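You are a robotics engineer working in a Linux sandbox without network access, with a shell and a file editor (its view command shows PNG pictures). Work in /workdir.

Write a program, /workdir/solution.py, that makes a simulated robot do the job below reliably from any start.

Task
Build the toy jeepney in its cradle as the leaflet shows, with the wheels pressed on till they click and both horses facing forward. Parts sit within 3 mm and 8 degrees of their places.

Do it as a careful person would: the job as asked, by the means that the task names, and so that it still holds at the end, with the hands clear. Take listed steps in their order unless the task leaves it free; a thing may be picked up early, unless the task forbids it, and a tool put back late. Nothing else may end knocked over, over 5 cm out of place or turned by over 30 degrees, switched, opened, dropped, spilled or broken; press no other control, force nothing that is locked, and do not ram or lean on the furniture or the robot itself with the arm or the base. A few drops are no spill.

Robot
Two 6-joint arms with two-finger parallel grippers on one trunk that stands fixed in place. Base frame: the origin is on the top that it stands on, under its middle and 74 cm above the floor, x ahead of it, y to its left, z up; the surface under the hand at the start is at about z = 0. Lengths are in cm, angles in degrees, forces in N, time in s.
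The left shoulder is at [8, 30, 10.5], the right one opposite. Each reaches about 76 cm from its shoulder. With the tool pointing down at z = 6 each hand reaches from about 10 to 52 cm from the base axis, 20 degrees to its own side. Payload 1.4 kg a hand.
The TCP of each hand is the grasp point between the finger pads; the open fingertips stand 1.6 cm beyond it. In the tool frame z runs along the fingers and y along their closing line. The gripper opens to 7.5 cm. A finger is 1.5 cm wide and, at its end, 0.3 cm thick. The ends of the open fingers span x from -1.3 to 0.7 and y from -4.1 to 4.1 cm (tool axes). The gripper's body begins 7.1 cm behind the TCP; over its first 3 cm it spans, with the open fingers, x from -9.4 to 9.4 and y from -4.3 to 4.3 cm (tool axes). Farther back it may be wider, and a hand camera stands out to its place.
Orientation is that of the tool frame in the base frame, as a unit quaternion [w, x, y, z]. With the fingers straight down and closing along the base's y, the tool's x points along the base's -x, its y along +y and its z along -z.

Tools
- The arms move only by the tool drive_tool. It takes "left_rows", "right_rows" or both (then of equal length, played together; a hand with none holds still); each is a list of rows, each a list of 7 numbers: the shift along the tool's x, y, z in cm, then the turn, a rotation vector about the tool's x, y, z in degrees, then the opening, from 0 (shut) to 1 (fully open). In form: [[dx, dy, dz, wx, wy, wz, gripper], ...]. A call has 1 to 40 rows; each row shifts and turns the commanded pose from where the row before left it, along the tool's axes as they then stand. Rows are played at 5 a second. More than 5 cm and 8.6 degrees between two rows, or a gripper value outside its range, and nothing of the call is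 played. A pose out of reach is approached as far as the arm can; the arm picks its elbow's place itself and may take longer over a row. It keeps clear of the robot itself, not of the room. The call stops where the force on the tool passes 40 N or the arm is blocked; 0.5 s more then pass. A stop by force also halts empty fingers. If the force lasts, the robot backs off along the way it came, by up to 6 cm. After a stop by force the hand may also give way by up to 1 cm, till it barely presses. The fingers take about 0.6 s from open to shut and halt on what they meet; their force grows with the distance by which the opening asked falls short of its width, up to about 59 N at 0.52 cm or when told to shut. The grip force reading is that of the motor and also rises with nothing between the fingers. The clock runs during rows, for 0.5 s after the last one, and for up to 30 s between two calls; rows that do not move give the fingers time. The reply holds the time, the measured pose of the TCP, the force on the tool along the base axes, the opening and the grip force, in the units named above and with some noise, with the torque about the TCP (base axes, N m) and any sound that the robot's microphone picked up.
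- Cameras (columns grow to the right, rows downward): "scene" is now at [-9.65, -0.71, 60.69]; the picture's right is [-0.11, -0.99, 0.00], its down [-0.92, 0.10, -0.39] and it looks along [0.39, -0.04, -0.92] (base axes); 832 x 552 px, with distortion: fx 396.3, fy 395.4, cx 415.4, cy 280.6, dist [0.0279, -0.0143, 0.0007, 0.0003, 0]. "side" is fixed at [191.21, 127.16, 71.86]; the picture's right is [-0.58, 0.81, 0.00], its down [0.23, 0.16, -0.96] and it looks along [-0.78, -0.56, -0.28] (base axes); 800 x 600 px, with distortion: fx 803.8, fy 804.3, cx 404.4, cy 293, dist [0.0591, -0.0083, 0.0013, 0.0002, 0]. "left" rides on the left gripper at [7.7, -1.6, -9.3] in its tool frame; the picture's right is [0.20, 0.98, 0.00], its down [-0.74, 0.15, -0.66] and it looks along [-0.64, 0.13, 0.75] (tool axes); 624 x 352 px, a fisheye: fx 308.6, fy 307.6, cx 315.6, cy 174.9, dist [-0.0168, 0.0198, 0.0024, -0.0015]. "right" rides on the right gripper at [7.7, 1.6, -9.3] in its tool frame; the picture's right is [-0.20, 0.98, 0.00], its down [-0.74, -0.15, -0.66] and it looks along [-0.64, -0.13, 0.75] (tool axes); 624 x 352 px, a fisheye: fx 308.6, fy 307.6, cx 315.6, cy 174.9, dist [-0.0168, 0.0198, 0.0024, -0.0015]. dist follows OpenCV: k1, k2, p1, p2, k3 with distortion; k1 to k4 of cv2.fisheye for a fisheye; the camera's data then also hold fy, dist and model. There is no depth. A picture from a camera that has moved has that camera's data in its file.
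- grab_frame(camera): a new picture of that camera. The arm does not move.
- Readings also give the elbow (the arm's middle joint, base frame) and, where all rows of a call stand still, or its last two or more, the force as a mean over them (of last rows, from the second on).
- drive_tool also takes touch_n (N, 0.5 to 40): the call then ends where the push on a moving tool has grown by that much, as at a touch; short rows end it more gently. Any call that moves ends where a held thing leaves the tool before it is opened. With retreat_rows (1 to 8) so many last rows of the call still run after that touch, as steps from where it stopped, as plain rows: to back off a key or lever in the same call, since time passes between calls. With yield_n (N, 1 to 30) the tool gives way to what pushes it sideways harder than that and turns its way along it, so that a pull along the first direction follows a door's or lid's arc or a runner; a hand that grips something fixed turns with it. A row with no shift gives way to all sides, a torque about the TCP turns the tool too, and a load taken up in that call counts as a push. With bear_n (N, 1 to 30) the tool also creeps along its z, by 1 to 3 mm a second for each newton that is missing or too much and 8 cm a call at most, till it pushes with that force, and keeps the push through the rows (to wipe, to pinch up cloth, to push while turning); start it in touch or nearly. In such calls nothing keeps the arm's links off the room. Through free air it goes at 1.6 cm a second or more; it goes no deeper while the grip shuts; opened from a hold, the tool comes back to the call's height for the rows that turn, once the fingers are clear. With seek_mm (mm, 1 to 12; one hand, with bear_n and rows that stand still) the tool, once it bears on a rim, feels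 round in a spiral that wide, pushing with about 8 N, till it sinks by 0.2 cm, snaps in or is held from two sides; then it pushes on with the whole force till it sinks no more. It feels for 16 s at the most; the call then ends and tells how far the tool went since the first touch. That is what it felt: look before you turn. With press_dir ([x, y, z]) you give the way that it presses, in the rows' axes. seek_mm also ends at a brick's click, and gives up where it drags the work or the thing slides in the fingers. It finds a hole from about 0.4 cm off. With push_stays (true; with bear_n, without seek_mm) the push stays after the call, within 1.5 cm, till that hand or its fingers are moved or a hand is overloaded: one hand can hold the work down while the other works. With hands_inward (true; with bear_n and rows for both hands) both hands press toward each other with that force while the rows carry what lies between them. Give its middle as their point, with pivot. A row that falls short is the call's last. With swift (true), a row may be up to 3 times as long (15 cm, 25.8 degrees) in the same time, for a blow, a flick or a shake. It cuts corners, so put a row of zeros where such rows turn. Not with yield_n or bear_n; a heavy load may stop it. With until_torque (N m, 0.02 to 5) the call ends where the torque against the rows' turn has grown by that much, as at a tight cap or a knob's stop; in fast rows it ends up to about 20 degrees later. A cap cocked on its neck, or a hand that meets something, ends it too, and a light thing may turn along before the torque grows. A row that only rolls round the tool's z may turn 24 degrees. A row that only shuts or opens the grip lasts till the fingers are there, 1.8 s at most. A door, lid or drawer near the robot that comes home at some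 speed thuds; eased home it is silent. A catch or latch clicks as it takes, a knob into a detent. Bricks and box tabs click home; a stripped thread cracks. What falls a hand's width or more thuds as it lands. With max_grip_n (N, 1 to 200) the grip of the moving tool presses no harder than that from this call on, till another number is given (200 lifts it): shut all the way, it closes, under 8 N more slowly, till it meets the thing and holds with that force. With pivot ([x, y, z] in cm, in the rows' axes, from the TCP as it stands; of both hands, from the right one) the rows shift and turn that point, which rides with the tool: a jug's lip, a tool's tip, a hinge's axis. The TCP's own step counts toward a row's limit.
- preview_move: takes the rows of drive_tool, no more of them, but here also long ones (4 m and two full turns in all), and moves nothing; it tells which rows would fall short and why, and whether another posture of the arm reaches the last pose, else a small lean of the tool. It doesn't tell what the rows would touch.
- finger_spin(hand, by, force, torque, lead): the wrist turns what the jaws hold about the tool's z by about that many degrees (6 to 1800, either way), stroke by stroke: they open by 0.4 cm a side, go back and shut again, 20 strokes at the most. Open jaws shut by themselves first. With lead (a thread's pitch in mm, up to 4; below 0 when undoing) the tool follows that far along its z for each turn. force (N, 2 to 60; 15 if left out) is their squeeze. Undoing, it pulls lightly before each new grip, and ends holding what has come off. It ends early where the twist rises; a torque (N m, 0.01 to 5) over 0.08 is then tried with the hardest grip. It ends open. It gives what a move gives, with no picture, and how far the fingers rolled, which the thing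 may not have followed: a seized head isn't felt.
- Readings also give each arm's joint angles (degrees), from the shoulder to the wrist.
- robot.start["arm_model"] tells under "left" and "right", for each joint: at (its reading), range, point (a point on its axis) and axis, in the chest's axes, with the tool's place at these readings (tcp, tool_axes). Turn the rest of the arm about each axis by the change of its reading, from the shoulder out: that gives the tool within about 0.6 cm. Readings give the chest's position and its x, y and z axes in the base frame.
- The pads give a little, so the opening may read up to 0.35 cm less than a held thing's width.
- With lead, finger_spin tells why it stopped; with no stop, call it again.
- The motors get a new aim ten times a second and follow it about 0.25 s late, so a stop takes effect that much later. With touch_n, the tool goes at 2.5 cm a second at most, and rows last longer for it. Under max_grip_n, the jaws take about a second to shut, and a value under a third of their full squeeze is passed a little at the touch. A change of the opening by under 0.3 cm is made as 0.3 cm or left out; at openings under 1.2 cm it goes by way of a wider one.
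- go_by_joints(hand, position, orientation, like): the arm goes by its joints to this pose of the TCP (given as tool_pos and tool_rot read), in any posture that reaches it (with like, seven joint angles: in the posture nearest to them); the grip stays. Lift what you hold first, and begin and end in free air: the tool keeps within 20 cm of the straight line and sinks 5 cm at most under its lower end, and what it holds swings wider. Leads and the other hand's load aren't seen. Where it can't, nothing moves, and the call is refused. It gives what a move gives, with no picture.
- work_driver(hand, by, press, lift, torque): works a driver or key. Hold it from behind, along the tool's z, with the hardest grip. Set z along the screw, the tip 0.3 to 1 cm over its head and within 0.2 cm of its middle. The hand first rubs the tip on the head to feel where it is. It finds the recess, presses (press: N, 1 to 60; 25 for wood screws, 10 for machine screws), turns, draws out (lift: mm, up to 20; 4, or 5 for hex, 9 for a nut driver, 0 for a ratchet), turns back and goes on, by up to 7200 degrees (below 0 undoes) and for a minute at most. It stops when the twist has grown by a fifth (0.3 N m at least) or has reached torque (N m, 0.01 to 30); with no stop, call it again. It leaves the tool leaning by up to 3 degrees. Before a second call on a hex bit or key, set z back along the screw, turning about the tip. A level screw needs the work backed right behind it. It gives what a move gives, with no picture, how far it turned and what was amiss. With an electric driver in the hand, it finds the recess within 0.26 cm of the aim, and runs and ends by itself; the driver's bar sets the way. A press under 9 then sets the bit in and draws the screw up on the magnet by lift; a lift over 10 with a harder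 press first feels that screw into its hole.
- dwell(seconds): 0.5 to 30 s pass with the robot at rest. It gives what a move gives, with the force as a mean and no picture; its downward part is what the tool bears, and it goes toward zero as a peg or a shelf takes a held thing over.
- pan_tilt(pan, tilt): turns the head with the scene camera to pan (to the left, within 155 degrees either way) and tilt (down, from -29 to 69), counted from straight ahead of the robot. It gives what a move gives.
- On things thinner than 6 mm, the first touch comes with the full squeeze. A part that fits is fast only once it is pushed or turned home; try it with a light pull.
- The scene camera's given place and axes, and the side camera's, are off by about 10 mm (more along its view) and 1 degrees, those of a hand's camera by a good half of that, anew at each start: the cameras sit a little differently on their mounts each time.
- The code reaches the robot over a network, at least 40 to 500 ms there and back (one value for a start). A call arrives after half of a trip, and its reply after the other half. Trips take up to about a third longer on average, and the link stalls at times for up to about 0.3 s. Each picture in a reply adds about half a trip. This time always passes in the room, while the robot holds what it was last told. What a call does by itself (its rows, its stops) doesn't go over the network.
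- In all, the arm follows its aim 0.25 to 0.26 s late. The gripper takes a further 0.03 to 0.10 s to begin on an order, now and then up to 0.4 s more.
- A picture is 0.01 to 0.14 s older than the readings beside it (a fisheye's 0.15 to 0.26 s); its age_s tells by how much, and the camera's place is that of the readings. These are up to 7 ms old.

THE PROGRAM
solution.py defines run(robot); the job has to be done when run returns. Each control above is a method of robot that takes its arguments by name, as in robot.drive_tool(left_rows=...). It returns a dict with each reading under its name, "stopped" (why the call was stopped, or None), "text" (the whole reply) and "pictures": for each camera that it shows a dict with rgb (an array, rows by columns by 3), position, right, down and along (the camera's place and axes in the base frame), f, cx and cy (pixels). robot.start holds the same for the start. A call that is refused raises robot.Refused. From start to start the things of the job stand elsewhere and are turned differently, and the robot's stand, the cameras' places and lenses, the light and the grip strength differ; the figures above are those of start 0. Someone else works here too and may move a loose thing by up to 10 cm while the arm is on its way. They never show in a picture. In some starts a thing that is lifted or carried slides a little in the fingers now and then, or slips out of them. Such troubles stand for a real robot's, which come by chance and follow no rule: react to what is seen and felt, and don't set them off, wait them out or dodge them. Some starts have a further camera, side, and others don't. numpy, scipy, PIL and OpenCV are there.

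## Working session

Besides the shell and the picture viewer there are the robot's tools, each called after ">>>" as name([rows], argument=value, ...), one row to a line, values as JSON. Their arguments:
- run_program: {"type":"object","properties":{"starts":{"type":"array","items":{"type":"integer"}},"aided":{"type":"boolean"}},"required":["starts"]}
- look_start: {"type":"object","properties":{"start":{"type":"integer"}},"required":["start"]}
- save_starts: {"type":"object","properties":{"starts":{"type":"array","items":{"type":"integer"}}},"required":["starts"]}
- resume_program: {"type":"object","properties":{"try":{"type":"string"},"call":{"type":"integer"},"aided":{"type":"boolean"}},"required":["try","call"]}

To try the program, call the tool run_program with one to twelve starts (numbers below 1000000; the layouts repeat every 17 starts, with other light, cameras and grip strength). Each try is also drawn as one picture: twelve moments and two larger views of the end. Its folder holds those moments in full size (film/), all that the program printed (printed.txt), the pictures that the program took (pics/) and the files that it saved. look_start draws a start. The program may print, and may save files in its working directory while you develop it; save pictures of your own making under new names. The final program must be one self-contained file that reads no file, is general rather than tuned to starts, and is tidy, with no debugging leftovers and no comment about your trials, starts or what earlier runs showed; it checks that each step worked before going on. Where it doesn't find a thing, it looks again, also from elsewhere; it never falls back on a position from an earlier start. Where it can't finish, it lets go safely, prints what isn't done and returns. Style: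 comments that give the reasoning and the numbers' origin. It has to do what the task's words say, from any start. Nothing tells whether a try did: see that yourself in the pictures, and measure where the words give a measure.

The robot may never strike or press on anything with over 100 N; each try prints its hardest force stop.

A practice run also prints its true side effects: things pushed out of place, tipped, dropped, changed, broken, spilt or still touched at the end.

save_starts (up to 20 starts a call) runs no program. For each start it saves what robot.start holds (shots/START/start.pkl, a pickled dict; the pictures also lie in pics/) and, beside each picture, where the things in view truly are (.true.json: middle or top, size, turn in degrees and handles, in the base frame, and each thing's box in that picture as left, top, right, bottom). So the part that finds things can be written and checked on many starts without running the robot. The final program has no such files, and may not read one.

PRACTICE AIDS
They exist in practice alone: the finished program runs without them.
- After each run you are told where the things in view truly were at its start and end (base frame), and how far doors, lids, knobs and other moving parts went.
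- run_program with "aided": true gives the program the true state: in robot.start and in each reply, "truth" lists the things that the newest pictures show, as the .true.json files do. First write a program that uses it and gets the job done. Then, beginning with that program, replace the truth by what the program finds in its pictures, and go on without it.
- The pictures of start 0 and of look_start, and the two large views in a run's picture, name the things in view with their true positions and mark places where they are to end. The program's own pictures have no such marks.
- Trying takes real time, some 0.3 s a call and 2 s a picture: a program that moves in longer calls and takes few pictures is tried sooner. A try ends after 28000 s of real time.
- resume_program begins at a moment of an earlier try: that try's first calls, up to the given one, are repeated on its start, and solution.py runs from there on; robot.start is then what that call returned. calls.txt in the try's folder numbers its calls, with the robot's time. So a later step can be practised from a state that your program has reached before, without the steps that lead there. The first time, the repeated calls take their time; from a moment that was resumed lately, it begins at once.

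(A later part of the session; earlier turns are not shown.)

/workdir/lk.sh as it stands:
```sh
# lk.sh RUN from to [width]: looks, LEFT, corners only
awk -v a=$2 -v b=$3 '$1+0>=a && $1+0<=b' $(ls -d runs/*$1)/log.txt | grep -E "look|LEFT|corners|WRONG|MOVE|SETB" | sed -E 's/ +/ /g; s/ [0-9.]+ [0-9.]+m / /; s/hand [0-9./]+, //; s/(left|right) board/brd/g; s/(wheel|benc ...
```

>>> run_program(starts=[127,124,128,135,134,144,141,145,152,136,137,146], aided=true)

```text
start 127: the program ran to its end; ended at 653 s after 412 calls; force stops 0; side effects: none; picture: runs/018_start127/film.png
truly, at the start (base frame, cm): side panel middle [58.0, 28.7, 3.9], turned -44.0 degrees; toy horse middle [68.3, 19.9, 2.6], turned 46.0 degrees; toy bench middle [68.1, 33.3, 1.1], turned 158.0 degrees; side panel middle [23.4, 2.5, 3.9], turned -56.0 degrees; toy horse middle [30.4, -9.0, 2.6], turned -146.0 degrees; toy bench middle [69.9, 48.1, 1.1], turned 2.0 degrees; windscreen middle [63.0, 14.3, 3.9], turned -44.0 degrees; toy bonnet middle [52.3, 53.6, 2.0], turned -52.0 degrees; toy roof middle [21.1, -23.9, 1.5], turned -36.0 degrees; route sign middle [14.3, -9.9, 1.3], turned -122.0 degrees; toy wheel middle [49.4, 25.9, 3.0], turned -43.0 degrees; toy wheel middle [55.5, 20.0, 3.0], turned -43.0 degrees; toy wheel middle [27.6, 10.6, 3.0], turned 124.0 degrees; toy wheel middle [32.4, 3.5, 3.0], turned 124.0 degrees; jeepney chassis middle [43.2, 13.4, 3.8], turned -45.0 degrees; parts board middle [58.1, 23.1, 0.8], turned -134.0 degrees
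truly, at the end (base frame, cm): side panel middle [48.7, 12.9, 7.9], turned -46.0 degrees; toy horse middle [36.9, 22.2, 10.0], turned -47.0 degrees; toy bench middle [48.6, 10.6, 5.9], turned 135.0 degrees; side panel middle [43.5, 7.9, 7.9], turned -46.0 degrees; toy horse middle [34.5, 19.9, 10.0], turned -46.0 degrees; toy bench middle [45.8, 7.9, 5.9], turned -45.0 degrees; windscreen middle [40.1, 16.5, 7.9], turned -45.0 degrees; toy bonnet middle [37.0, 19.6, 6.8], turned -46.0 degrees; toy roof middle [45.5, 11.0, 11.9], turned -45.0 degrees; route sign middle [40.5, 16.1, 12.9], turned -46.0 degrees; toy wheel middle [40.6, 23.3, 3.0], turned -46.0 degrees; toy wheel middle [51.8, 11.9, 3.0], turned -46.0 degrees; toy wheel middle [33.3, 16.2, 3.0], turned 134.0 degrees; toy wheel middle [44.5, 4.8, 3.0], turned -46.0 degrees
The jeepney is built.

start 124: the program ran to its end; ended at 1256 s after 581 calls; force stops 0; side effects: none; picture: runs/018_start124/film.png
truly, at the start (base frame, cm): side panel middle [51.8, 39.0, 3.9], turned -48.0 degrees; toy horse middle [61.3, 29.4, 2.6], turned 42.0 degrees; toy bench middle [36.6, 60.5, 1.1], turned -164.0 degrees; side panel middle [17.2, 9.4, 3.9], turned -46.0 degrees; toy horse middle [26.1, -0.8, 2.6], turned -136.0 degrees; toy bench middle [68.2, 43.1, 1.1], turned 90.0 degrees; windscreen middle [55.6, 24.3, 3.9], turned -48.0 degrees; toy bonnet middle [76.9, 56.3, 2.0], turned 143.0 degrees; toy roof middle [11.8, -11.7, 1.5], turned 21.0 degrees; route sign middle [20.8, 10.0, 2.1], turned -146.0 degrees; toy wheel middle [43.0, 36.9, 3.0], turned -48.0 degrees; toy wheel middle [48.6, 30.5, 3.0], turned -48.0 degrees; toy wheel middle [20.0, 18.0, 3.0], turned 134.0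 degrees; toy wheel middle [25.9, 11.9, 3.0], turned 134.0 degrees; jeepney leaflet middle [61.1, 1.2, 13.3], turned -134.0 degrees; parts board middle [22.9, 9.3, 0.8], turned -136.0 degrees
truly, at the end (base frame, cm): side panel middle [48.7, 20.0, 7.9], turned -45.0 degrees; toy horse middle [36.8, 29.2, 10.0], turned -45.0 degrees; toy bench middle [45.9, 15.1, 5.9], turned 135.0 degrees; side panel middle [43.7, 15.0, 7.9], turned -45.0 degrees; toy horse middle [34.5, 26.9, 10.0], turned -46.0 degrees; toy bench middle [48.7, 17.8, 5.9], turned -44.0 degrees; windscreen middle [40.1, 23.6, 7.9], turned -45.0 degrees; toy bonnet middle [37.0, 26.6, 6.8], turned -45.0 degrees; toy roof middle [45.5, 18.2, 11.9], turned -45.0 degrees; route sign middle [40.5, 23.1, 12.9], turned -44.0 degrees; toy wheel middle [40.5, 30.3, 3.0], turned 135.0 degrees; toy wheel middle [51.9, 19.1, 3.0], turned 135.0 degrees; toy wheel middle [33.3, 23.1, 3.0], turned 135.0 degrees; toy wheel middle [44.7, 11.8, 3.0], turned 135.0 degrees
The jeepney is built.

start 128: the program ran to its end; ended at 955 s after 545 calls; force stops 0; side effects: none; picture: runs/018_start128/film.png
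truly, at the start (base frame, cm): side panel middle [53.4, 43.2, 3.9], turned -45.0 degrees; toy horse middle [63.5, 34.2, 2.6], turned 45.0 degrees; toy bench middle [61.0, 49.3, 1.1], turned -24.0 degrees; side panel middle [25.4, 7.4, 3.9], turned -26.0 degrees; toy horse middle [37.2, 0.7, 2.6], turned -116.0 degrees; toy bench middle [54.1, 21.7, 1.1], turned -42.0 degrees; windscreen middle [58.1, 28.7, 3.9], turned -45.0 degrees; toy bonnet middle [76.1, 41.0, 2.0], turned 29.0 degrees; toy roof middle [20.1, -15.9, 1.5], turned 46.0 degrees; route sign middle [15.5, 1.8, 1.3], turned 7.0 degrees; toy wheel middle [44.7, 40.5, 3.0], turned -45.0 degrees; toy wheel middle [50.8, 34.6, 3.0], turned -45.0 degrees; toy wheel middle [25.1, 16.4, 3.0], turned 154.0 degrees; toy wheel middle [32.7, 12.7, 3.0], turned 154.0 degrees; parts board middle [30.8, 9.2, 0.8], turned -116.0 degrees; jeepney leaflet middle [63.1, -1.8, 13.3], turned -137.0 degrees
truly, at the end (base frame, cm): side panel middle [48.8, 20.0, 7.9], turned -45.0 degrees; toy horse middle [36.8, 29.1, 10.0], turned -46.0 degrees; toy bench middle [48.7, 17.8, 5.9], turned -44.0 degrees; side panel middle [43.8, 14.9, 7.9], turned -45.0 degrees; toy horse middle [21.5, 37.7, 1.6], turned -38.0 degrees; toy bench middle [45.9, 15.1, 5.9], turned -45.0 degrees; windscreen middle [40.2, 23.5, 7.9], turned -45.0 degrees; toy bonnet middle [37.0, 26.6, 6.8], turned -46.0 degrees; toy roof middle [45.7, 18.1, 11.9], turned -45.0 degrees; route sign middle [40.6, 23.0, 12.9], turned 135.0 degrees; toy wheel middle [40.5, 30.3, 3.0], turned -45.0 degrees; toy wheel middle [51.9, 19.1, 3.0], turned -45.0 degrees; toy wheel middle [33.4, 23.1, 3.0], turned 135.0 degrees; toy wheel middle [44.7, 11.8, 3.0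], turned 135.0 degrees; parts board middle [30.8, 9.2, 0.8], turned -117.0 degrees; jeepney leaflet middle [63.1, -1.8, 13.3], turned -137.0 degrees
time up

start 135: the program ran to its end; ended at 927 s after 530 calls; force stops 0; side effects: none; picture: runs/018_start135/film.png
truly, at the start (base frame, cm): side panel middle [56.3, 33.2, 3.9], turned -50.0 degrees; toy horse middle [65.5, 23.3, 2.6], turned 40.0 degrees; toy bench middle [61.4, 42.3, 1.1], turned 113.0 degrees; side panel middle [14.6, 5.5, 3.9], turned -29.0 degrees; toy horse middle [26.1, -1.7, 2.6], turned -119.0 degrees; toy bench middle [80.7, 30.8, 1.1], turned 3.0 degrees; windscreen middle [59.7, 18.3, 3.9], turned -50.0 degrees; toy bonnet middle [68.6, 51.9, 2.0], turned 37.0 degrees; toy roof middle [24.4, -22.9, 1.5], turned 77.0 degrees; route sign middle [60.6, 8.7, 1.3], turned -35.0 degrees; toy wheel middle [47.4, 31.3, 3.0], turned -50.0 degrees; toy wheel middle [52.9, 24.8, 3.0], turned -50.0 degrees; toy wheel middle [14.8, 14.6, 3.0], turned 151.0 degrees; toy wheel middle [22.2, 10.5, 3.0], turned 151.0 degrees; jeepney chassis middle [43.2, 13.4, 3.8], turned -45.0 degrees; parts board middle [55.8, 27.5, 0.8], turned -140.0 degrees
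truly, at the end (base frame, cm): side panel middle [48.7, 13.0, 7.9], turned -45.0 degrees; toy horse middle [36.7, 22.1, 10.0], turned -45.0 degrees; toy bench middle [45.9, 8.0, 5.9], turned 136.0 degrees; side panel middle [43.8, 7.9, 7.9], turned -45.0 degrees; toy horse middle [34.4, 19.8, 10.0], turned -45.0 degrees; toy bench middle [48.6, 10.8, 5.9], turned -44.0 degrees; windscreen middle [40.1, 16.4, 7.9], turned -45.0 degrees; toy bonnet middle [37.0, 19.6, 6.8], turned -44.0 degrees; toy roof middle [45.7, 11.1, 11.9], turned -45.0 degrees; route sign middle [40.7, 16.1, 12.9], turned 135.0 degrees; toy wheel middle [40.4, 23.2, 3.0], turned -44.0 degrees; toy wheel middle [51.9, 12.0, 3.0], turned 135.0 degrees; toy wheel middle [33.3, 16.0, 3.0], turned 135.0 degrees; toy wheel middle [44.7, 4.8, 3.0], turned 135.0 degrees
The jeepney is built.

start 134: the program ran to its end; ended at 962 s after 494 calls; force stops 0; side effects: none; picture: runs/018_start134/film.png
truly, at the start (base frame, cm): side panel middle [51.2, 40.7, 3.9], turned -41.0 degrees; toy horse middle [61.8, 32.3, 2.6], turned 49.0 degrees; toy bench middle [68.4, 41.9, 1.1], turned -179.0 degrees; side panel middle [17.0, 4.5, 3.9], turned -42.0 degrees; toy horse middle [26.5, -5.0, 2.6], turned -132.0 degrees; toy bench middle [28.9, 49.7, 1.1], turned -66.0 degrees; windscreen middle [56.7, 26.5, 3.9], turned -41.0 degrees; toy bonnet middle [56.5, 60.9, 2.0], turned -76.0 degrees; toy roof middle [14.6, -13.3, 1.5], turned 145.0 degrees; route sign middle [21.6, 33.3, 1.3], turned 145.0 degrees; toy wheel middle [42.7, 37.5, 3.0], turned -41.0 degrees; toy wheel middle [49.1, 31.9, 3.0], turned -41.0 degrees; toy wheel middle [19.1, 13.4, 3.0], turned 138.0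 degrees; toy wheel middle [25.4, 7.7, 3.0], turned 138.0 degrees; jeepney leaflet middle [55.3, 0.7, 13.3], turned -140.0 degrees; parts board middle [22.6, 4.8, 0.8], turned -132.0 degrees
truly, at the end (base frame, cm): side panel middle [41.6, 20.1, 7.9], turned -45.0 degrees; toy horse middle [30.1, 28.9, 10.0], turned -45.0 degrees; toy bench middle [41.5, 17.9, 5.9], turned 135.0 degrees; side panel middle [36.6, 15.1, 7.9], turned -45.0 degrees; toy horse middle [27.7, 26.7, 10.0], turned -45.0 degrees; toy bench middle [38.8, 15.0, 5.9], turned 135.0 degrees; windscreen middle [33.0, 23.6, 7.9], turned -45.0 degrees; toy bonnet middle [30.0, 26.7, 6.8], turned 135.0 degrees; toy roof middle [38.4, 18.2, 11.9], turned -45.0 degrees; route sign middle [33.4, 23.3, 12.9], turned 135.0 degrees; toy wheel middle [33.4, 30.4, 3.0], turned -45.0 degrees; toy wheel middle [44.8, 19.1, 3.0], turned -45.0 degrees; toy wheel middle [26.3, 23.2, 3.0], turned 135.0 degrees; toy wheel middle [37.6, 11.9, 3.0], turned 135.0 degrees; parts board middle [22.6, 4.8, 0.8], turned -132.0 degrees; jeepney leaflet middle [54.8, 1.1, 13.3], turned -142.0 degrees
The jeepney is built.

start 144: the program ran to its end; ended at 896 s after 434 calls; force stops 0; side effects: none; picture: runs/018_start144/film.png
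truly, at the start (base frame, cm): side panel middle [58.0, 28.7, 3.9], turned -44.0 degrees; toy horse middle [68.3, 19.9, 2.6], turned 46.0 degrees; toy bench middle [68.1, 33.3, 1.1], turned 158.0 degrees; side panel middle [23.4, 2.5, 3.9], turned -56.0 degrees; toy horse middle [30.4, -9.0, 2.6], turned -146.0 degrees; toy bench middle [69.9, 48.1, 1.1], turned 2.0 degrees; windscreen middle [63.0, 14.3, 3.9], turned -44.0 degrees; toy bonnet middle [52.3, 53.6, 2.0], turned -52.0 degrees; toy roof middle [21.1, -23.9, 1.5], turned -36.0 degrees; route sign middle [14.3, -9.9, 1.3], turned -122.0 degrees; toy wheel middle [49.4, 25.9, 3.0], turned -43.0 degrees; toy wheel middle [55.5, 20.0, 3.0], turned -43.0 degrees; toy wheel middle [27.6, 10.6, 3.0], turned 124.0 degrees; toy wheel middle [32.4, 3.5, 3.0], turned 124.0 degrees; jeepney chassis middle [43.2, 13.4, 3.8], turned -45.0 degrees; parts board middle [58.1, 23.1, 0.8], turned -134.0 degrees
truly, at the end (base frame, cm): side panel middle [48.7, 13.0, 7.9], turned -45.0 degrees; toy horse middle [11.4, 1.1, 1.1], turned 108.0 degrees; toy bench middle [45.9, 8.0, 5.9], turned 136.0 degrees; side panel middle [43.7, 8.0, 7.9], turned -45.0 degrees; toy horse middle [34.4, 19.8, 10.0], turned -46.0 degrees; toy bench middle [48.6, 10.9, 5.9], turned -45.0 degrees; windscreen middle [40.1, 16.5, 7.9], turned -45.0 degrees; toy bonnet middle [37.0, 19.5, 6.8], turned -45.0 degrees; toy roof middle [45.7, 11.2, 11.9], turned -45.0 degrees; route sign middle [40.6, 16.2, 12.9], turned -45.0 degrees; toy wheel middle [40.5, 23.3, 3.0], turned -45.0 degrees; toy wheel middle [51.8, 12.0, 3.0], turned -45.0 degrees; toy wheel middle [33.3, 16.1, 3.0], turned 135.0 degrees; toy wheel middle [44.7, 4.8, 3.0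], turned -45.0 degrees; jeepney chassis middle [43.2, 13.4, 3.8], turned -45.0 degrees; parts board middle [55.9, 24.7, 0.8], turned -134.0 degrees
time up

start 141: the program ran to its end; ended at 805 s after 464 calls; force stops 0; side effects: none; picture: runs/018_start141/film.png
truly, at the start (base frame, cm): side panel middle [51.8, 39.0, 3.9], turned -48.0 degrees; toy horse middle [61.3, 29.4, 2.6], turned 42.0 degrees; toy bench middle [36.6, 60.5, 1.1], turned -164.0 degrees; side panel middle [17.2, 9.4, 3.9], turned -46.0 degrees; toy horse middle [26.1, -0.8, 2.6], turned -136.0 degrees; toy bench middle [68.2, 43.1, 1.1], turned 90.0 degrees; windscreen middle [55.6, 24.3, 3.9], turned -48.0 degrees; toy bonnet middle [76.9, 56.3, 2.0], turned 143.0 degrees; toy roof middle [11.8, -11.7, 1.5], turned 21.0 degrees; route sign middle [20.8, 10.0, 2.1], turned -146.0 degrees; toy wheel middle [43.0, 36.9, 3.0], turned -48.0 degrees; toy wheel middle [48.6, 30.5, 3.0], turned -48.0 degrees; toy wheel middle [20.0, 18.0, 3.0], turned 134.0 degrees; toy wheel middle [25.9, 11.9, 3.0], turned 134.0 degrees; jeepney leaflet middle [61.1, 1.2, 13.3], turned -134.0 degrees; parts board middle [22.9, 9.3, 0.8], turned -136.0 degrees
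truly, at the end (base frame, cm): side panel middle [48.7, 20.1, 7.9], turned -44.0 degrees; toy horse middle [36.7, 29.1, 10.0], turned -45.0 degrees; toy bench middle [48.7, 17.9, 5.9], turned 135.0 degrees; side panel middle [43.7, 15.0, 7.9], turned -45.0 degrees; toy horse middle [34.4, 26.9, 10.0], turned -45.0 degrees; toy bench middle [46.0, 15.1, 5.9], turned -45.0 degrees; windscreen middle [40.1, 23.6, 7.9], turned -44.0 degrees; toy bonnet middle [36.9, 26.6, 6.8], turned -45.0 degrees; toy roof middle [45.5, 18.3, 11.9], turned -45.0 degrees; route sign middle [40.5, 23.3, 12.9], turned -44.0 degrees; toy wheel middle [40.4, 30.3, 3.0], turned -45.0 degrees; toy wheel middle [51.8, 19.1, 3.0], turned 135.0 degrees; toy wheel middle [33.3, 23.1, 3.0], turned 135.0 degrees; toy wheel middle [44.7, 11.9, 3.0], turned 135.0 degrees
The jeepney is built.

start 145: the program ran to its end; ended at 885 s after 480 calls; force stops 0; side effects: none; picture: runs/018_start145/film.png
truly, at the start (base frame, cm): side panel middle [53.4, 43.2, 3.9], turned -45.0 degrees; toy horse middle [63.5, 34.2, 2.6], turned 45.0 degrees; toy bench middle [61.0, 49.3, 1.1], turned -24.0 degrees; side panel middle [25.4, 7.4, 3.9], turned -26.0 degrees; toy horse middle [37.2, 0.7, 2.6], turned -116.0 degrees; toy bench middle [54.1, 21.7, 1.1], turned -42.0 degrees; windscreen middle [58.1, 28.7, 3.9], turned -45.0 degrees; toy bonnet middle [76.1, 41.0, 2.0], turned 29.0 degrees; toy roof middle [20.1, -15.9, 1.5], turned 46.0 degrees; route sign middle [15.5, 1.8, 1.3], turned 7.0 degrees; toy wheel middle [44.7, 40.5, 3.0], turned -45.0 degrees; toy wheel middle [50.8, 34.6, 3.0], turned -45.0 degrees; toy wheel middle [25.1, 16.4, 3.0], turned 154.0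 degrees; toy wheel middle [32.7, 12.7, 3.0], turned 154.0 degrees; parts board middle [30.8, 9.2, 0.8], turned -116.0 degrees; jeepney leaflet middle [63.1, -1.8, 13.3], turned -137.0 degrees
truly, at the end (base frame, cm): side panel middle [48.7, 20.1, 7.9], turned -44.0 degrees; toy horse middle [36.7, 29.0, 10.0], turned -45.0 degrees; toy bench middle [45.9, 15.1, 5.9], turned -44.0 degrees; side panel middle [43.7, 15.0, 7.9], turned -44.0 degrees; toy horse middle [34.4, 26.7, 10.0], turned -45.0 degrees; toy bench middle [48.6, 17.9, 5.9], turned -44.0 degrees; windscreen middle [40.1, 23.6, 7.9], turned -44.0 degrees; toy bonnet middle [37.0, 26.5, 6.8], turned -45.0 degrees; toy roof middle [45.5, 18.3, 11.9], turned -44.0 degrees; route sign middle [40.5, 23.3, 12.9], turned 136.0 degrees; toy wheel middle [40.4, 30.3, 3.0], turned -44.0 degrees; toy wheel middle [51.8, 19.1, 3.0], turned -44.0 degrees; toy wheel middle [33.3, 23.1, 3.0], turned 136.0 degrees; toy wheel middle [44.7, 11.9, 3.0], turned 135.0 degrees
The jeepney is built.

start 152: the program ran to its end; ended at 843 s after 456 calls; force stops 0; side effects: none; picture: runs/018_start152/film.png
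truly, at the start (base frame, cm): side panel middle [56.3, 33.2, 3.9], turned -50.0 degrees; toy horse middle [65.5, 23.3, 2.6], turned 40.0 degrees; toy bench middle [61.4, 42.3, 1.1], turned 113.0 degrees; side panel middle [14.6, 5.5, 3.9], turned -29.0 degrees; toy horse middle [26.1, -1.7, 2.6], turned -119.0 degrees; toy bench middle [80.7, 30.8, 1.1], turned 3.0 degrees; windscreen middle [59.7, 18.3, 3.9], turned -50.0 degrees; toy bonnet middle [68.6, 51.9, 2.0], turned 37.0 degrees; toy roof middle [24.4, -22.9, 1.5], turned 77.0 degrees; route sign middle [60.6, 8.7, 1.3], turned -35.0 degrees; toy wheel middle [47.4, 31.3, 3.0], turned -50.0 degrees; toy wheel middle [52.9, 24.8, 3.0], turned -50.0 degrees; toy wheel middle [14.8, 14.6, 3.0], turned 151.0 degrees; toy wheel middle [22.2, 10.5, 3.0], turned 151.0 degrees; jeepney chassis middle [43.2, 13.4, 3.8], turned -45.0 degrees; parts board middle [55.8, 27.5, 0.8], turned -140.0 degrees
truly, at the end (base frame, cm): side panel middle [48.7, 13.0, 7.9], turned -45.0 degrees; toy horse middle [36.7, 22.0, 10.0], turned -45.0 degrees; toy bench middle [45.9, 8.1, 5.9], turned 136.0 degrees; side panel middle [43.7, 8.0, 7.9], turned -45.0 degrees; toy horse middle [34.4, 19.7, 10.0], turned -45.0 degrees; toy bench middle [48.6, 10.8, 5.9], turned -44.0 degrees; windscreen middle [40.1, 16.5, 7.9], turned -45.0 degrees; toy bonnet middle [36.9, 19.5, 6.8], turned -45.0 degrees; toy roof middle [45.6, 11.1, 11.9], turned -45.0 degrees; route sign middle [40.6, 16.1, 12.9], turned 135.0 degrees; toy wheel middle [40.4, 23.3, 3.0], turned -44.0 degrees; toy wheel middle [51.8, 12.1, 3.0], turned -44.0 degrees; toy wheel middle [33.3, 16.0, 3.0], turned 135.0 degrees; toy wheel middle [44.7, 4.8, 3.0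], turned 135.0 degrees
The jeepney is built.

start 136: the program ran to its end; ended at 547 s after 280 calls; force stops 0; side effects: none; picture: runs/018_start136/film.png
truly, at the start (base frame, cm): side panel middle [37.3, 23.8, 3.9], turned -50.0 degrees; toy horse middle [46.6, 14.0, 2.6], turned 40.0 degrees; toy bench middle [60.1, 12.7, 1.1], turned 65.0 degrees; side panel middle [8.5, -16.2, 3.9], turned -42.0 degrees; toy horse middle [18.1, -25.6, 2.6], turned -132.0 degrees; toy bench middle [59.3, 21.9, 1.1], turned -135.0 degrees; windscreen middle [40.7, 9.0, 3.9], turned -50.0 degrees; toy bonnet middle [39.5, 42.0, 2.0], turned -93.0 degrees; toy roof middle [-9.7, -25.1, 1.5], turned -150.0 degrees; route sign middle [36.2, 4.0, 1.3], turned -144.0 degrees; toy wheel middle [28.4, 21.9, 3.0], turned -50.0 degrees; toy wheel middle [33.9, 15.4, 3.0], turned -50.0 degrees; toy wheel middle [10.6, -7.3, 3.0], turned 138.0 degrees; toy wheel middle [17.0, -13.0, 3.0], turned 138.0 degrees; parts board middle [36.8, 18.1, 0.8], turned -140.0 degrees; jeepney leaflet middle [43.5, -23.8, 13.3], turned -134.0 degrees
truly, at the end (base frame, cm): side panel middle [34.5, -1.1, 7.9], turned -45.0 degrees; toy horse middle [46.6, 14.0, 2.6], turned 40.0 degrees; toy bench middle [34.5, -3.3, 5.9], turned -45.0 degrees; side panel middle [29.5, -6.2, 7.9], turned -45.0 degrees; toy horse middle [18.1, -25.7, 2.6], turned -132.0 degrees; toy bench middle [31.7, -6.1, 5.9], turned 135.0 degrees; windscreen middle [25.9, 2.4, 7.9], turned -44.0 degrees; toy bonnet middle [22.9, 5.4, 6.8], turned -45.0 degrees; toy roof middle [-9.7, -25.1, 1.5], turned -150.0 degrees; route sign middle [12.5, 12.3, 1.3], turned -86.0 degrees; toy wheel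 middle [26.3, 9.1, 3.0], turned -45.0 degrees; toy wheel middle [37.7, -2.1, 3.0], turned -45.0 degrees; toy wheel middle [19.2, 1.9, 3.0], turned 135.0 degrees; toy wheel middle [30.5, -9.3, 3.0], turned -45.0 degrees
Stopped, as there is no way to bring the roof to its place. Not in place: roof, sign, horse, horse.

start 137: the program ran to its end; ended at 1051 s after 553 calls; force stops 0; side effects: none; picture: runs/018_start137/film.png
truly, at the start (base frame, cm): side panel middle [18.8, 52.6, 3.9], turned 5.0 degrees; toy horse middle [32.2, 54.4, 2.6], turned 95.0 degrees; toy bench middle [13.6, 68.1, 1.1], turned -70.0 degrees; side panel middle [24.0, 11.0, 3.9], turned -3.0 degrees; toy horse middle [37.4, 9.6, 2.6], turned -93.0 degrees; toy bench middle [23.0, 74.3, 1.1], turned -66.0 degrees; windscreen middle [32.8, 46.7, 3.9], turned 5.0 degrees; toy bonnet middle [38.5, 79.7, 2.0], turned 34.0 degrees; toy roof middle [43.7, -4.7, 1.5], turned 92.0 degrees; route sign middle [36.9, 26.4, 1.3], turned 100.0 degrees; toy wheel middle [15.2, 44.2, 3.0], turned 5.0 degrees; toy wheel middle [23.7, 45.0, 3.0], turned 5.0 degrees; toy wheel middle [20.1, 19.2, 3.0], turned 177.0 degrees; toy wheel middle [28.6, 18.8, 3.0], turned 177.0 degrees; jeepney chassis middle [31.1, 35.0, 3.8], turned 0.0 degrees; jeepney leaflet middle [60.1, 36.3, 13.3], turned -92.0 degrees
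truly, at the end (base frame, cm): side panel middle [35.2, 38.6, 7.9], turned 1.0 degrees; toy horse middle [20.3, 36.5, 10.0], turned 0.0 degrees; toy bench middle [36.8, 33.1, 5.9], turned -180.0 degrees; side panel middle [35.3, 31.5, 7.9], turned 0.0 degrees; toy horse middle [20.3, 33.3, 10.0], turned 0.0 degrees; toy bench middle [36.8, 37.0, 5.9], turned -180.0 degrees; windscreen middle [26.7, 34.9, 7.9], turned 1.0 degrees; toy bonnet middle [22.3, 34.9, 6.8], turned 0.0 degrees; toy roof middle [34.4, 35.0, 11.9], turned 1.0 degrees; route sign middle [27.3, 34.9, 12.9], turned 0.0 degrees; toy wheel middle [22.2, 40.0, 3.0], turned 0.0 degrees; toy wheel middle [38.2, 40.1, 3.0], turned -180.0 degrees; toy wheel middle [22.2, 29.9, 3.0], turned -180.0 degrees; toy wheel middle [38.2, 30.0, 3.0], turned -180.0 degrees; parts board middle [22.9, 48.9, 0.8], turned -85.0 degrees
The jeepney is built.

start 146: the program ran to its end; ended at 794 s after 420 calls; force stops 0; side effects: none; picture: runs/018_start146/film.png
truly, at the start (base frame, cm): side panel middle [30.2, 57.5, 3.9], turned -3.0 degrees; toy horse middle [43.7, 57.4, 2.6], turned 87.0 degrees; toy bench middle [37.7, 67.3, 1.1], turned -3.0 degrees; side panel middle [29.9, 10.3, 3.9], turned -1.0 degrees; toy horse middle [43.4, 9.2, 2.6], turned -91.0 degrees; toy bench middle [40.1, 75.7, 1.1], turned 96.0 degrees; windscreen middle [43.3, 49.7, 3.9], turned -3.0 degrees; toy bonnet middle [21.1, 73.2, 2.0], turned 113.0 degrees; toy roof middle [21.6, -5.1, 1.5], turned 132.0 degrees; route sign middle [37.4, 26.5, 1.3], turned -147.0 degrees; toy wheel middle [25.5, 49.7, 3.0], turned -3.0 degrees; toy wheel middle [33.9, 49.3, 3.0], turned -3.0 degrees; toy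 wheel middle [25.8, 18.4, 3.0], turned 178.0 degrees; toy wheel middle [34.3, 18.2, 3.0], turned 178.0 degrees; parts board middle [34.0, 53.3, 0.8], turned -93.0 degrees; jeepney chassis middle [31.1, 35.0, 3.8], turned 0.0 degrees
truly, at the end (base frame, cm): side panel middle [35.2, 38.6, 7.9], turned 1.0 degrees; toy horse middle [20.4, 36.5, 10.0], turned 0.0 degrees; toy bench middle [36.8, 33.1, 5.9], turned 0.0 degrees; side panel middle [35.3, 31.5, 7.9], turned 1.0 degrees; toy horse middle [20.5, 33.3, 10.0], turned 1.0 degrees; toy bench middle [36.8, 37.0, 5.9], turned 0.0 degrees; windscreen middle [26.7, 35.0, 7.9], turned 0.0 degrees; toy bonnet middle [22.4, 34.9, 6.8], turned 1.0 degrees; toy roof middle [34.4, 35.1, 11.9], turned 0.0 degrees; route sign middle [27.3, 35.0, 12.9], turned -180.0 degrees; toy wheel middle [22.1, 40.0, 3.0], turned 1.0 degrees; toy wheel middle [38.1, 40.2, 3.0], turned 1.0 degrees; toy wheel middle [22.2, 29.8, 3.0], turned -179.0 degrees; toy wheel middle [38.2, 30.0, 3.0], turned -179.0 degrees
The jeepney is built.
```

```bash
cd /workdir; ls runs | grep 018; wc -l src/*.py; cat ev.sh seg.sh lk.sh
```

```text
018_start124
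018_start127
018_start128
018_start134
018_start135
018_start136
018_start137
018_start141
018_start144
018_start145
018_start146
018_start152
   178 src/a_geom.py
   141 src/b_kit.py
   296 src/c_vision.py
    75 src/d_arm.py
   184 src/e_belief.py
   211 src/f_world.py
   153 src/g_plan.py
   178 src/h_arm.py
   128 src/i_grips.py
   266 src/j_planner.py
   240 src/k_scout.py
   134 src/m_seat.py
   445 src/n_builder.py
  2629 total
grep -E "MOVE|SETBACK|CHECKP|   drag|NOWAY|stopped in|END|Error|WRONG|m    board |   early" $(ls -d runs/*$1)/log.txt | sed -E 's/ +/ /g; s/grip (-?[0-9.]+ ){3}\|/g/; s/CHECKPOINT/CK/; s/ call.*//; s/ [0-9.]+ [0-9.]+m / /; s/ g [-0-9. ]*skew/ sk/; s/ sk -?0 -?0 -?0//; s/MOVE //; s/SETBACK/!/; s/ cost//; s/ left / L /; s/ right / R /; s/ to / >/' | awk '/^CK/{printf "[%s]",$2; next}{printf "%s;", substr($0,1,90)}END{print ""}'
# seg.sh RUN from to : condensed log
awk -v a=$2 -v b=$3 '$1+0>=a && $1+0<=b' $(ls -d runs/*$1)/log.txt | grep -v -E "   fit|corners" | sed -E 's/ +/ /g; s/ [0-9.]+ [0-9.]+m / /; s/in hand.*//; s/stops so far.*//; s/ w [0-9.]+//; s/look (.*)\|\|/look/' | cut -c1-${4:-130}cat: lk.sh: No such file or directory
```

```bash
cd /workdir; bash ev.sh 018_start134 | cut -c1-200 | head -120
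```

```text
[0] 23 wheel L 0.5 >chassis;[1] 42 wheel L 2.5 >chassis;[2] 63 wheel L 0.5 >chassis;[3] 85 wheel L 0.9 >chassis;[4] 106 bench L 0.6 >chassis;[5] 125 bench L 11.0 sk 13 -0 15 >table; 147 bench L 0.6 >c
```

```bash
cd /workdir; for r in 134 128 144 136; do echo "== $r"; bash ev.sh 018_start$r; done; ls *.sh
```

```text
== 134
[0] 23 wheel L 0.5 >chassis;[1] 42 wheel L 2.5 >chassis;[2] 63 wheel L 0.5 >chassis;[3] 85 wheel L 0.9 >chassis;[4] 106 bench L 0.6 >chassis;[5] 125 bench L 11.0 sk 13 -0 15 >table; 147 bench L 0.6 >chassis;[6] 169 windscreen L 1.6 >chassis; 175 board 1.35 ;[7] 189 bonnet L 5.9 sk -6 0 8 >chassis; 191 ! the bonnet can't be taken as planned; 191 bonnet L 11.1 sk 19 1 10 >chassis;[8] 242 early sign 0.00 0.00; 242 early horse 0.04 0.04; 242 early horse 1.35 1.35; 242 panel L 0.1 >chassis; 267 ! the panel does not sit right; 267 panel L 0.7 >chassis;[9] 289 panel L 0.5 >chassis;[10] 317 roof R 5.5 >table; 322 ! the roof is not where it was; 326 roof R 5.5 >table; 347 roof L 0.6 >chassis;NOWAY L [135.31 1.7 75.11 78.45 -0.05 -0.08] [-81.11 25.77 83.75 60.37 16.24 -52.97] clear;NOWAY L [135.31 1.7 75.11 78.45 -0.05 -0.08] [-81.11 25.77 83.75 60.37 16.24 -52.97] clear;NOWAY L [135.31 1.7 75.11 78.45 -0.05 -0.08] [-81.11 25.77 83.75 60.37 16.24 -52.97] clear; 348 ! no free way; 348 roof L 2.3 >chassis;NOWAY L [135.31 1.7 75.11 78.45 -0.05 -0.08] [-84.24 23.12 87.44 60.25 16.79 -56.18] clear;NOWAY L [-81.44 25.84 90.47 53.77 15.88 -53.22] [-17.95 7.18 88.85 67.47 -8.84 28.91] clea;[11] 369 sign L 1.5 >roof;[12] 390 horse L 0.9 >bonnet;[13] 412 horse L 4.5 >bonnet; 416 ! the horse can't be taken as planned; 416 horse L 7.8 sk 5 0 -9 >bonnet; 443 ! the horse does not sit right; 443 horse L 3.4 >bonnet;[14]END real 3290.20595908165 cpu 146.984344735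;
== 128
[0] 28 wheel L 0.7 >chassis;[1] 48 bench L 5.4 >table; 70 wheel L 3.1 >chassis;[2] 89 wheel L 0.9 >chassis;[3] 108 wheel L 0.9 >chassis;[4] 129 bench L 0.6 >chassis;[5] 149 bench L 5.2 sk -8 0 3 >chassis;[6] 171 windscreen L 2.2 >chassis; 178 board 1.35 ;[7] 189 drag 7.41 75.41 40.37 4.78 -8.93 1.15 0.00 -0.31 1.15 4.81 -0.75 2.08 -0.82; 200 bonnet L 9.9 >chassis; 204 ! the bonnet is not where it was; 209 drag 5.54 71.63 38.47 4.34 -7.29 5.28 0.00 0.08 -2.82 4.34 0.24 2.34 -0.64; 222 bonnet L 5.9 sk 5 -0 9 >chassis;[8] 254 early sign 0.00 0.00; 254 early horse 0.04 0.04; 254 early horse 1.35 1.35; 254 panel L 0.5 >chassis;[9] 279 panel L 1.7 >chassis; 304 ! the panel does not sit right; 304 panel L 0.5 >chassis;[10] 333 roof R 5.5 >table; 355 roof L 0.5 >chassis; 383 ! the roof does not sit right; 383 roof L 2.3 >chassis; 392 ! the roof does not lie R on the walls; 401 roof L 1.0 sk 0 160 0 >chassis;[11] 414 sign L 1.4 >roof;[12] 448 horse L 0.3 >bonnet;[13] 470 horse L 5.4 sk 7 0 -4 >bonnet;[14] 507 WRONG horse;NOWAY R [93.65 16.98 92.59 32.5 -0.84 63.2 ] [ 85.82 22.7 74.11 44.86 3.51 -102.85] clear ; 545 ! the horse was not found;END real 3394.654200553894 cpu 196.39487692;
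== 144
[0] 24 wheel L 1.5 >chassis;[1] 46 wheel L 9.0 >left board; 63 wheel L 2.1 >chassis;[2] 85 wheel L 0.5 >chassis;[3] 107 wheel L 1.2 >chassis;[4] 129 bench L 7.7 sk -2 -0 -4 >chassis; 137 ! out of reach; 137 bench L 6.5 sk -174 0 47 >chassis;[5] 150 bench L 9.4 >table; 173 bench L 1.2 >chassis;[6] 194 windscreen L 4.9 sk -15 0 -5 >chassis; 201 board 5.38 4.19 -25.00 0.00 4.24 -25.00 10.00 4.52 0.00 0.00;[7] 217 bonnet L 4.9 sk -5 0 -9 >chassis;[8] 236 early sign 0.00 0.00; 236 early horse 0.04 0.04; 236 early horse 4.23 6.21; 236 horse L 13.2 sk 6 0 -5 >table; 250 panel L 0.5 >chassis;[9] 273 panel L 0.7 >chassis;[10] 307 roof L 2.7 >chassis;[11] 333 sign L 1.9 >roof;[12] 353 horse L 1.8 >bonnet;[13] 374 horse L 0.3 >bonnet; 384 ! the fingers did not close on the horse; 434 ! the horse was not found;END real 3008.68280172348 cpu 188.098950971;
== 136
[0] 21 wheel L 0.5 >chassis;[1] 42 wheel L 1.1 >chassis;[2] 63 wheel L 0.5 >chassis;[3] 87 wheel L 2.9 >chassis;[4] 111 bench L 2.3 >chassis;[5] 132 bench L 5.1 sk 16 0 -3 >chassis;[6] 156 windscreen L 0.6 >chassis; 163 board 0.20 ;[7] 176 bonnet L 1.7 >chassis;[8] 202 early sign 0.24 2.65; 202 sign L 5.5 >table; 222 early horse 0.24 0.24; 222 early horse 0.20 0.20; 222 panel L 1.0 >chassis;[9] 243 panel L 0.5 >chassis;[10] 269 ! there is no way >bring the roof to its place; 275 ! there is no way >bring the roof to its place; 279 ! there is no way >bring the roof to its place;END real 2300.468565225601 cpu 86.014634154;
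ev.sh
seg.sh
```

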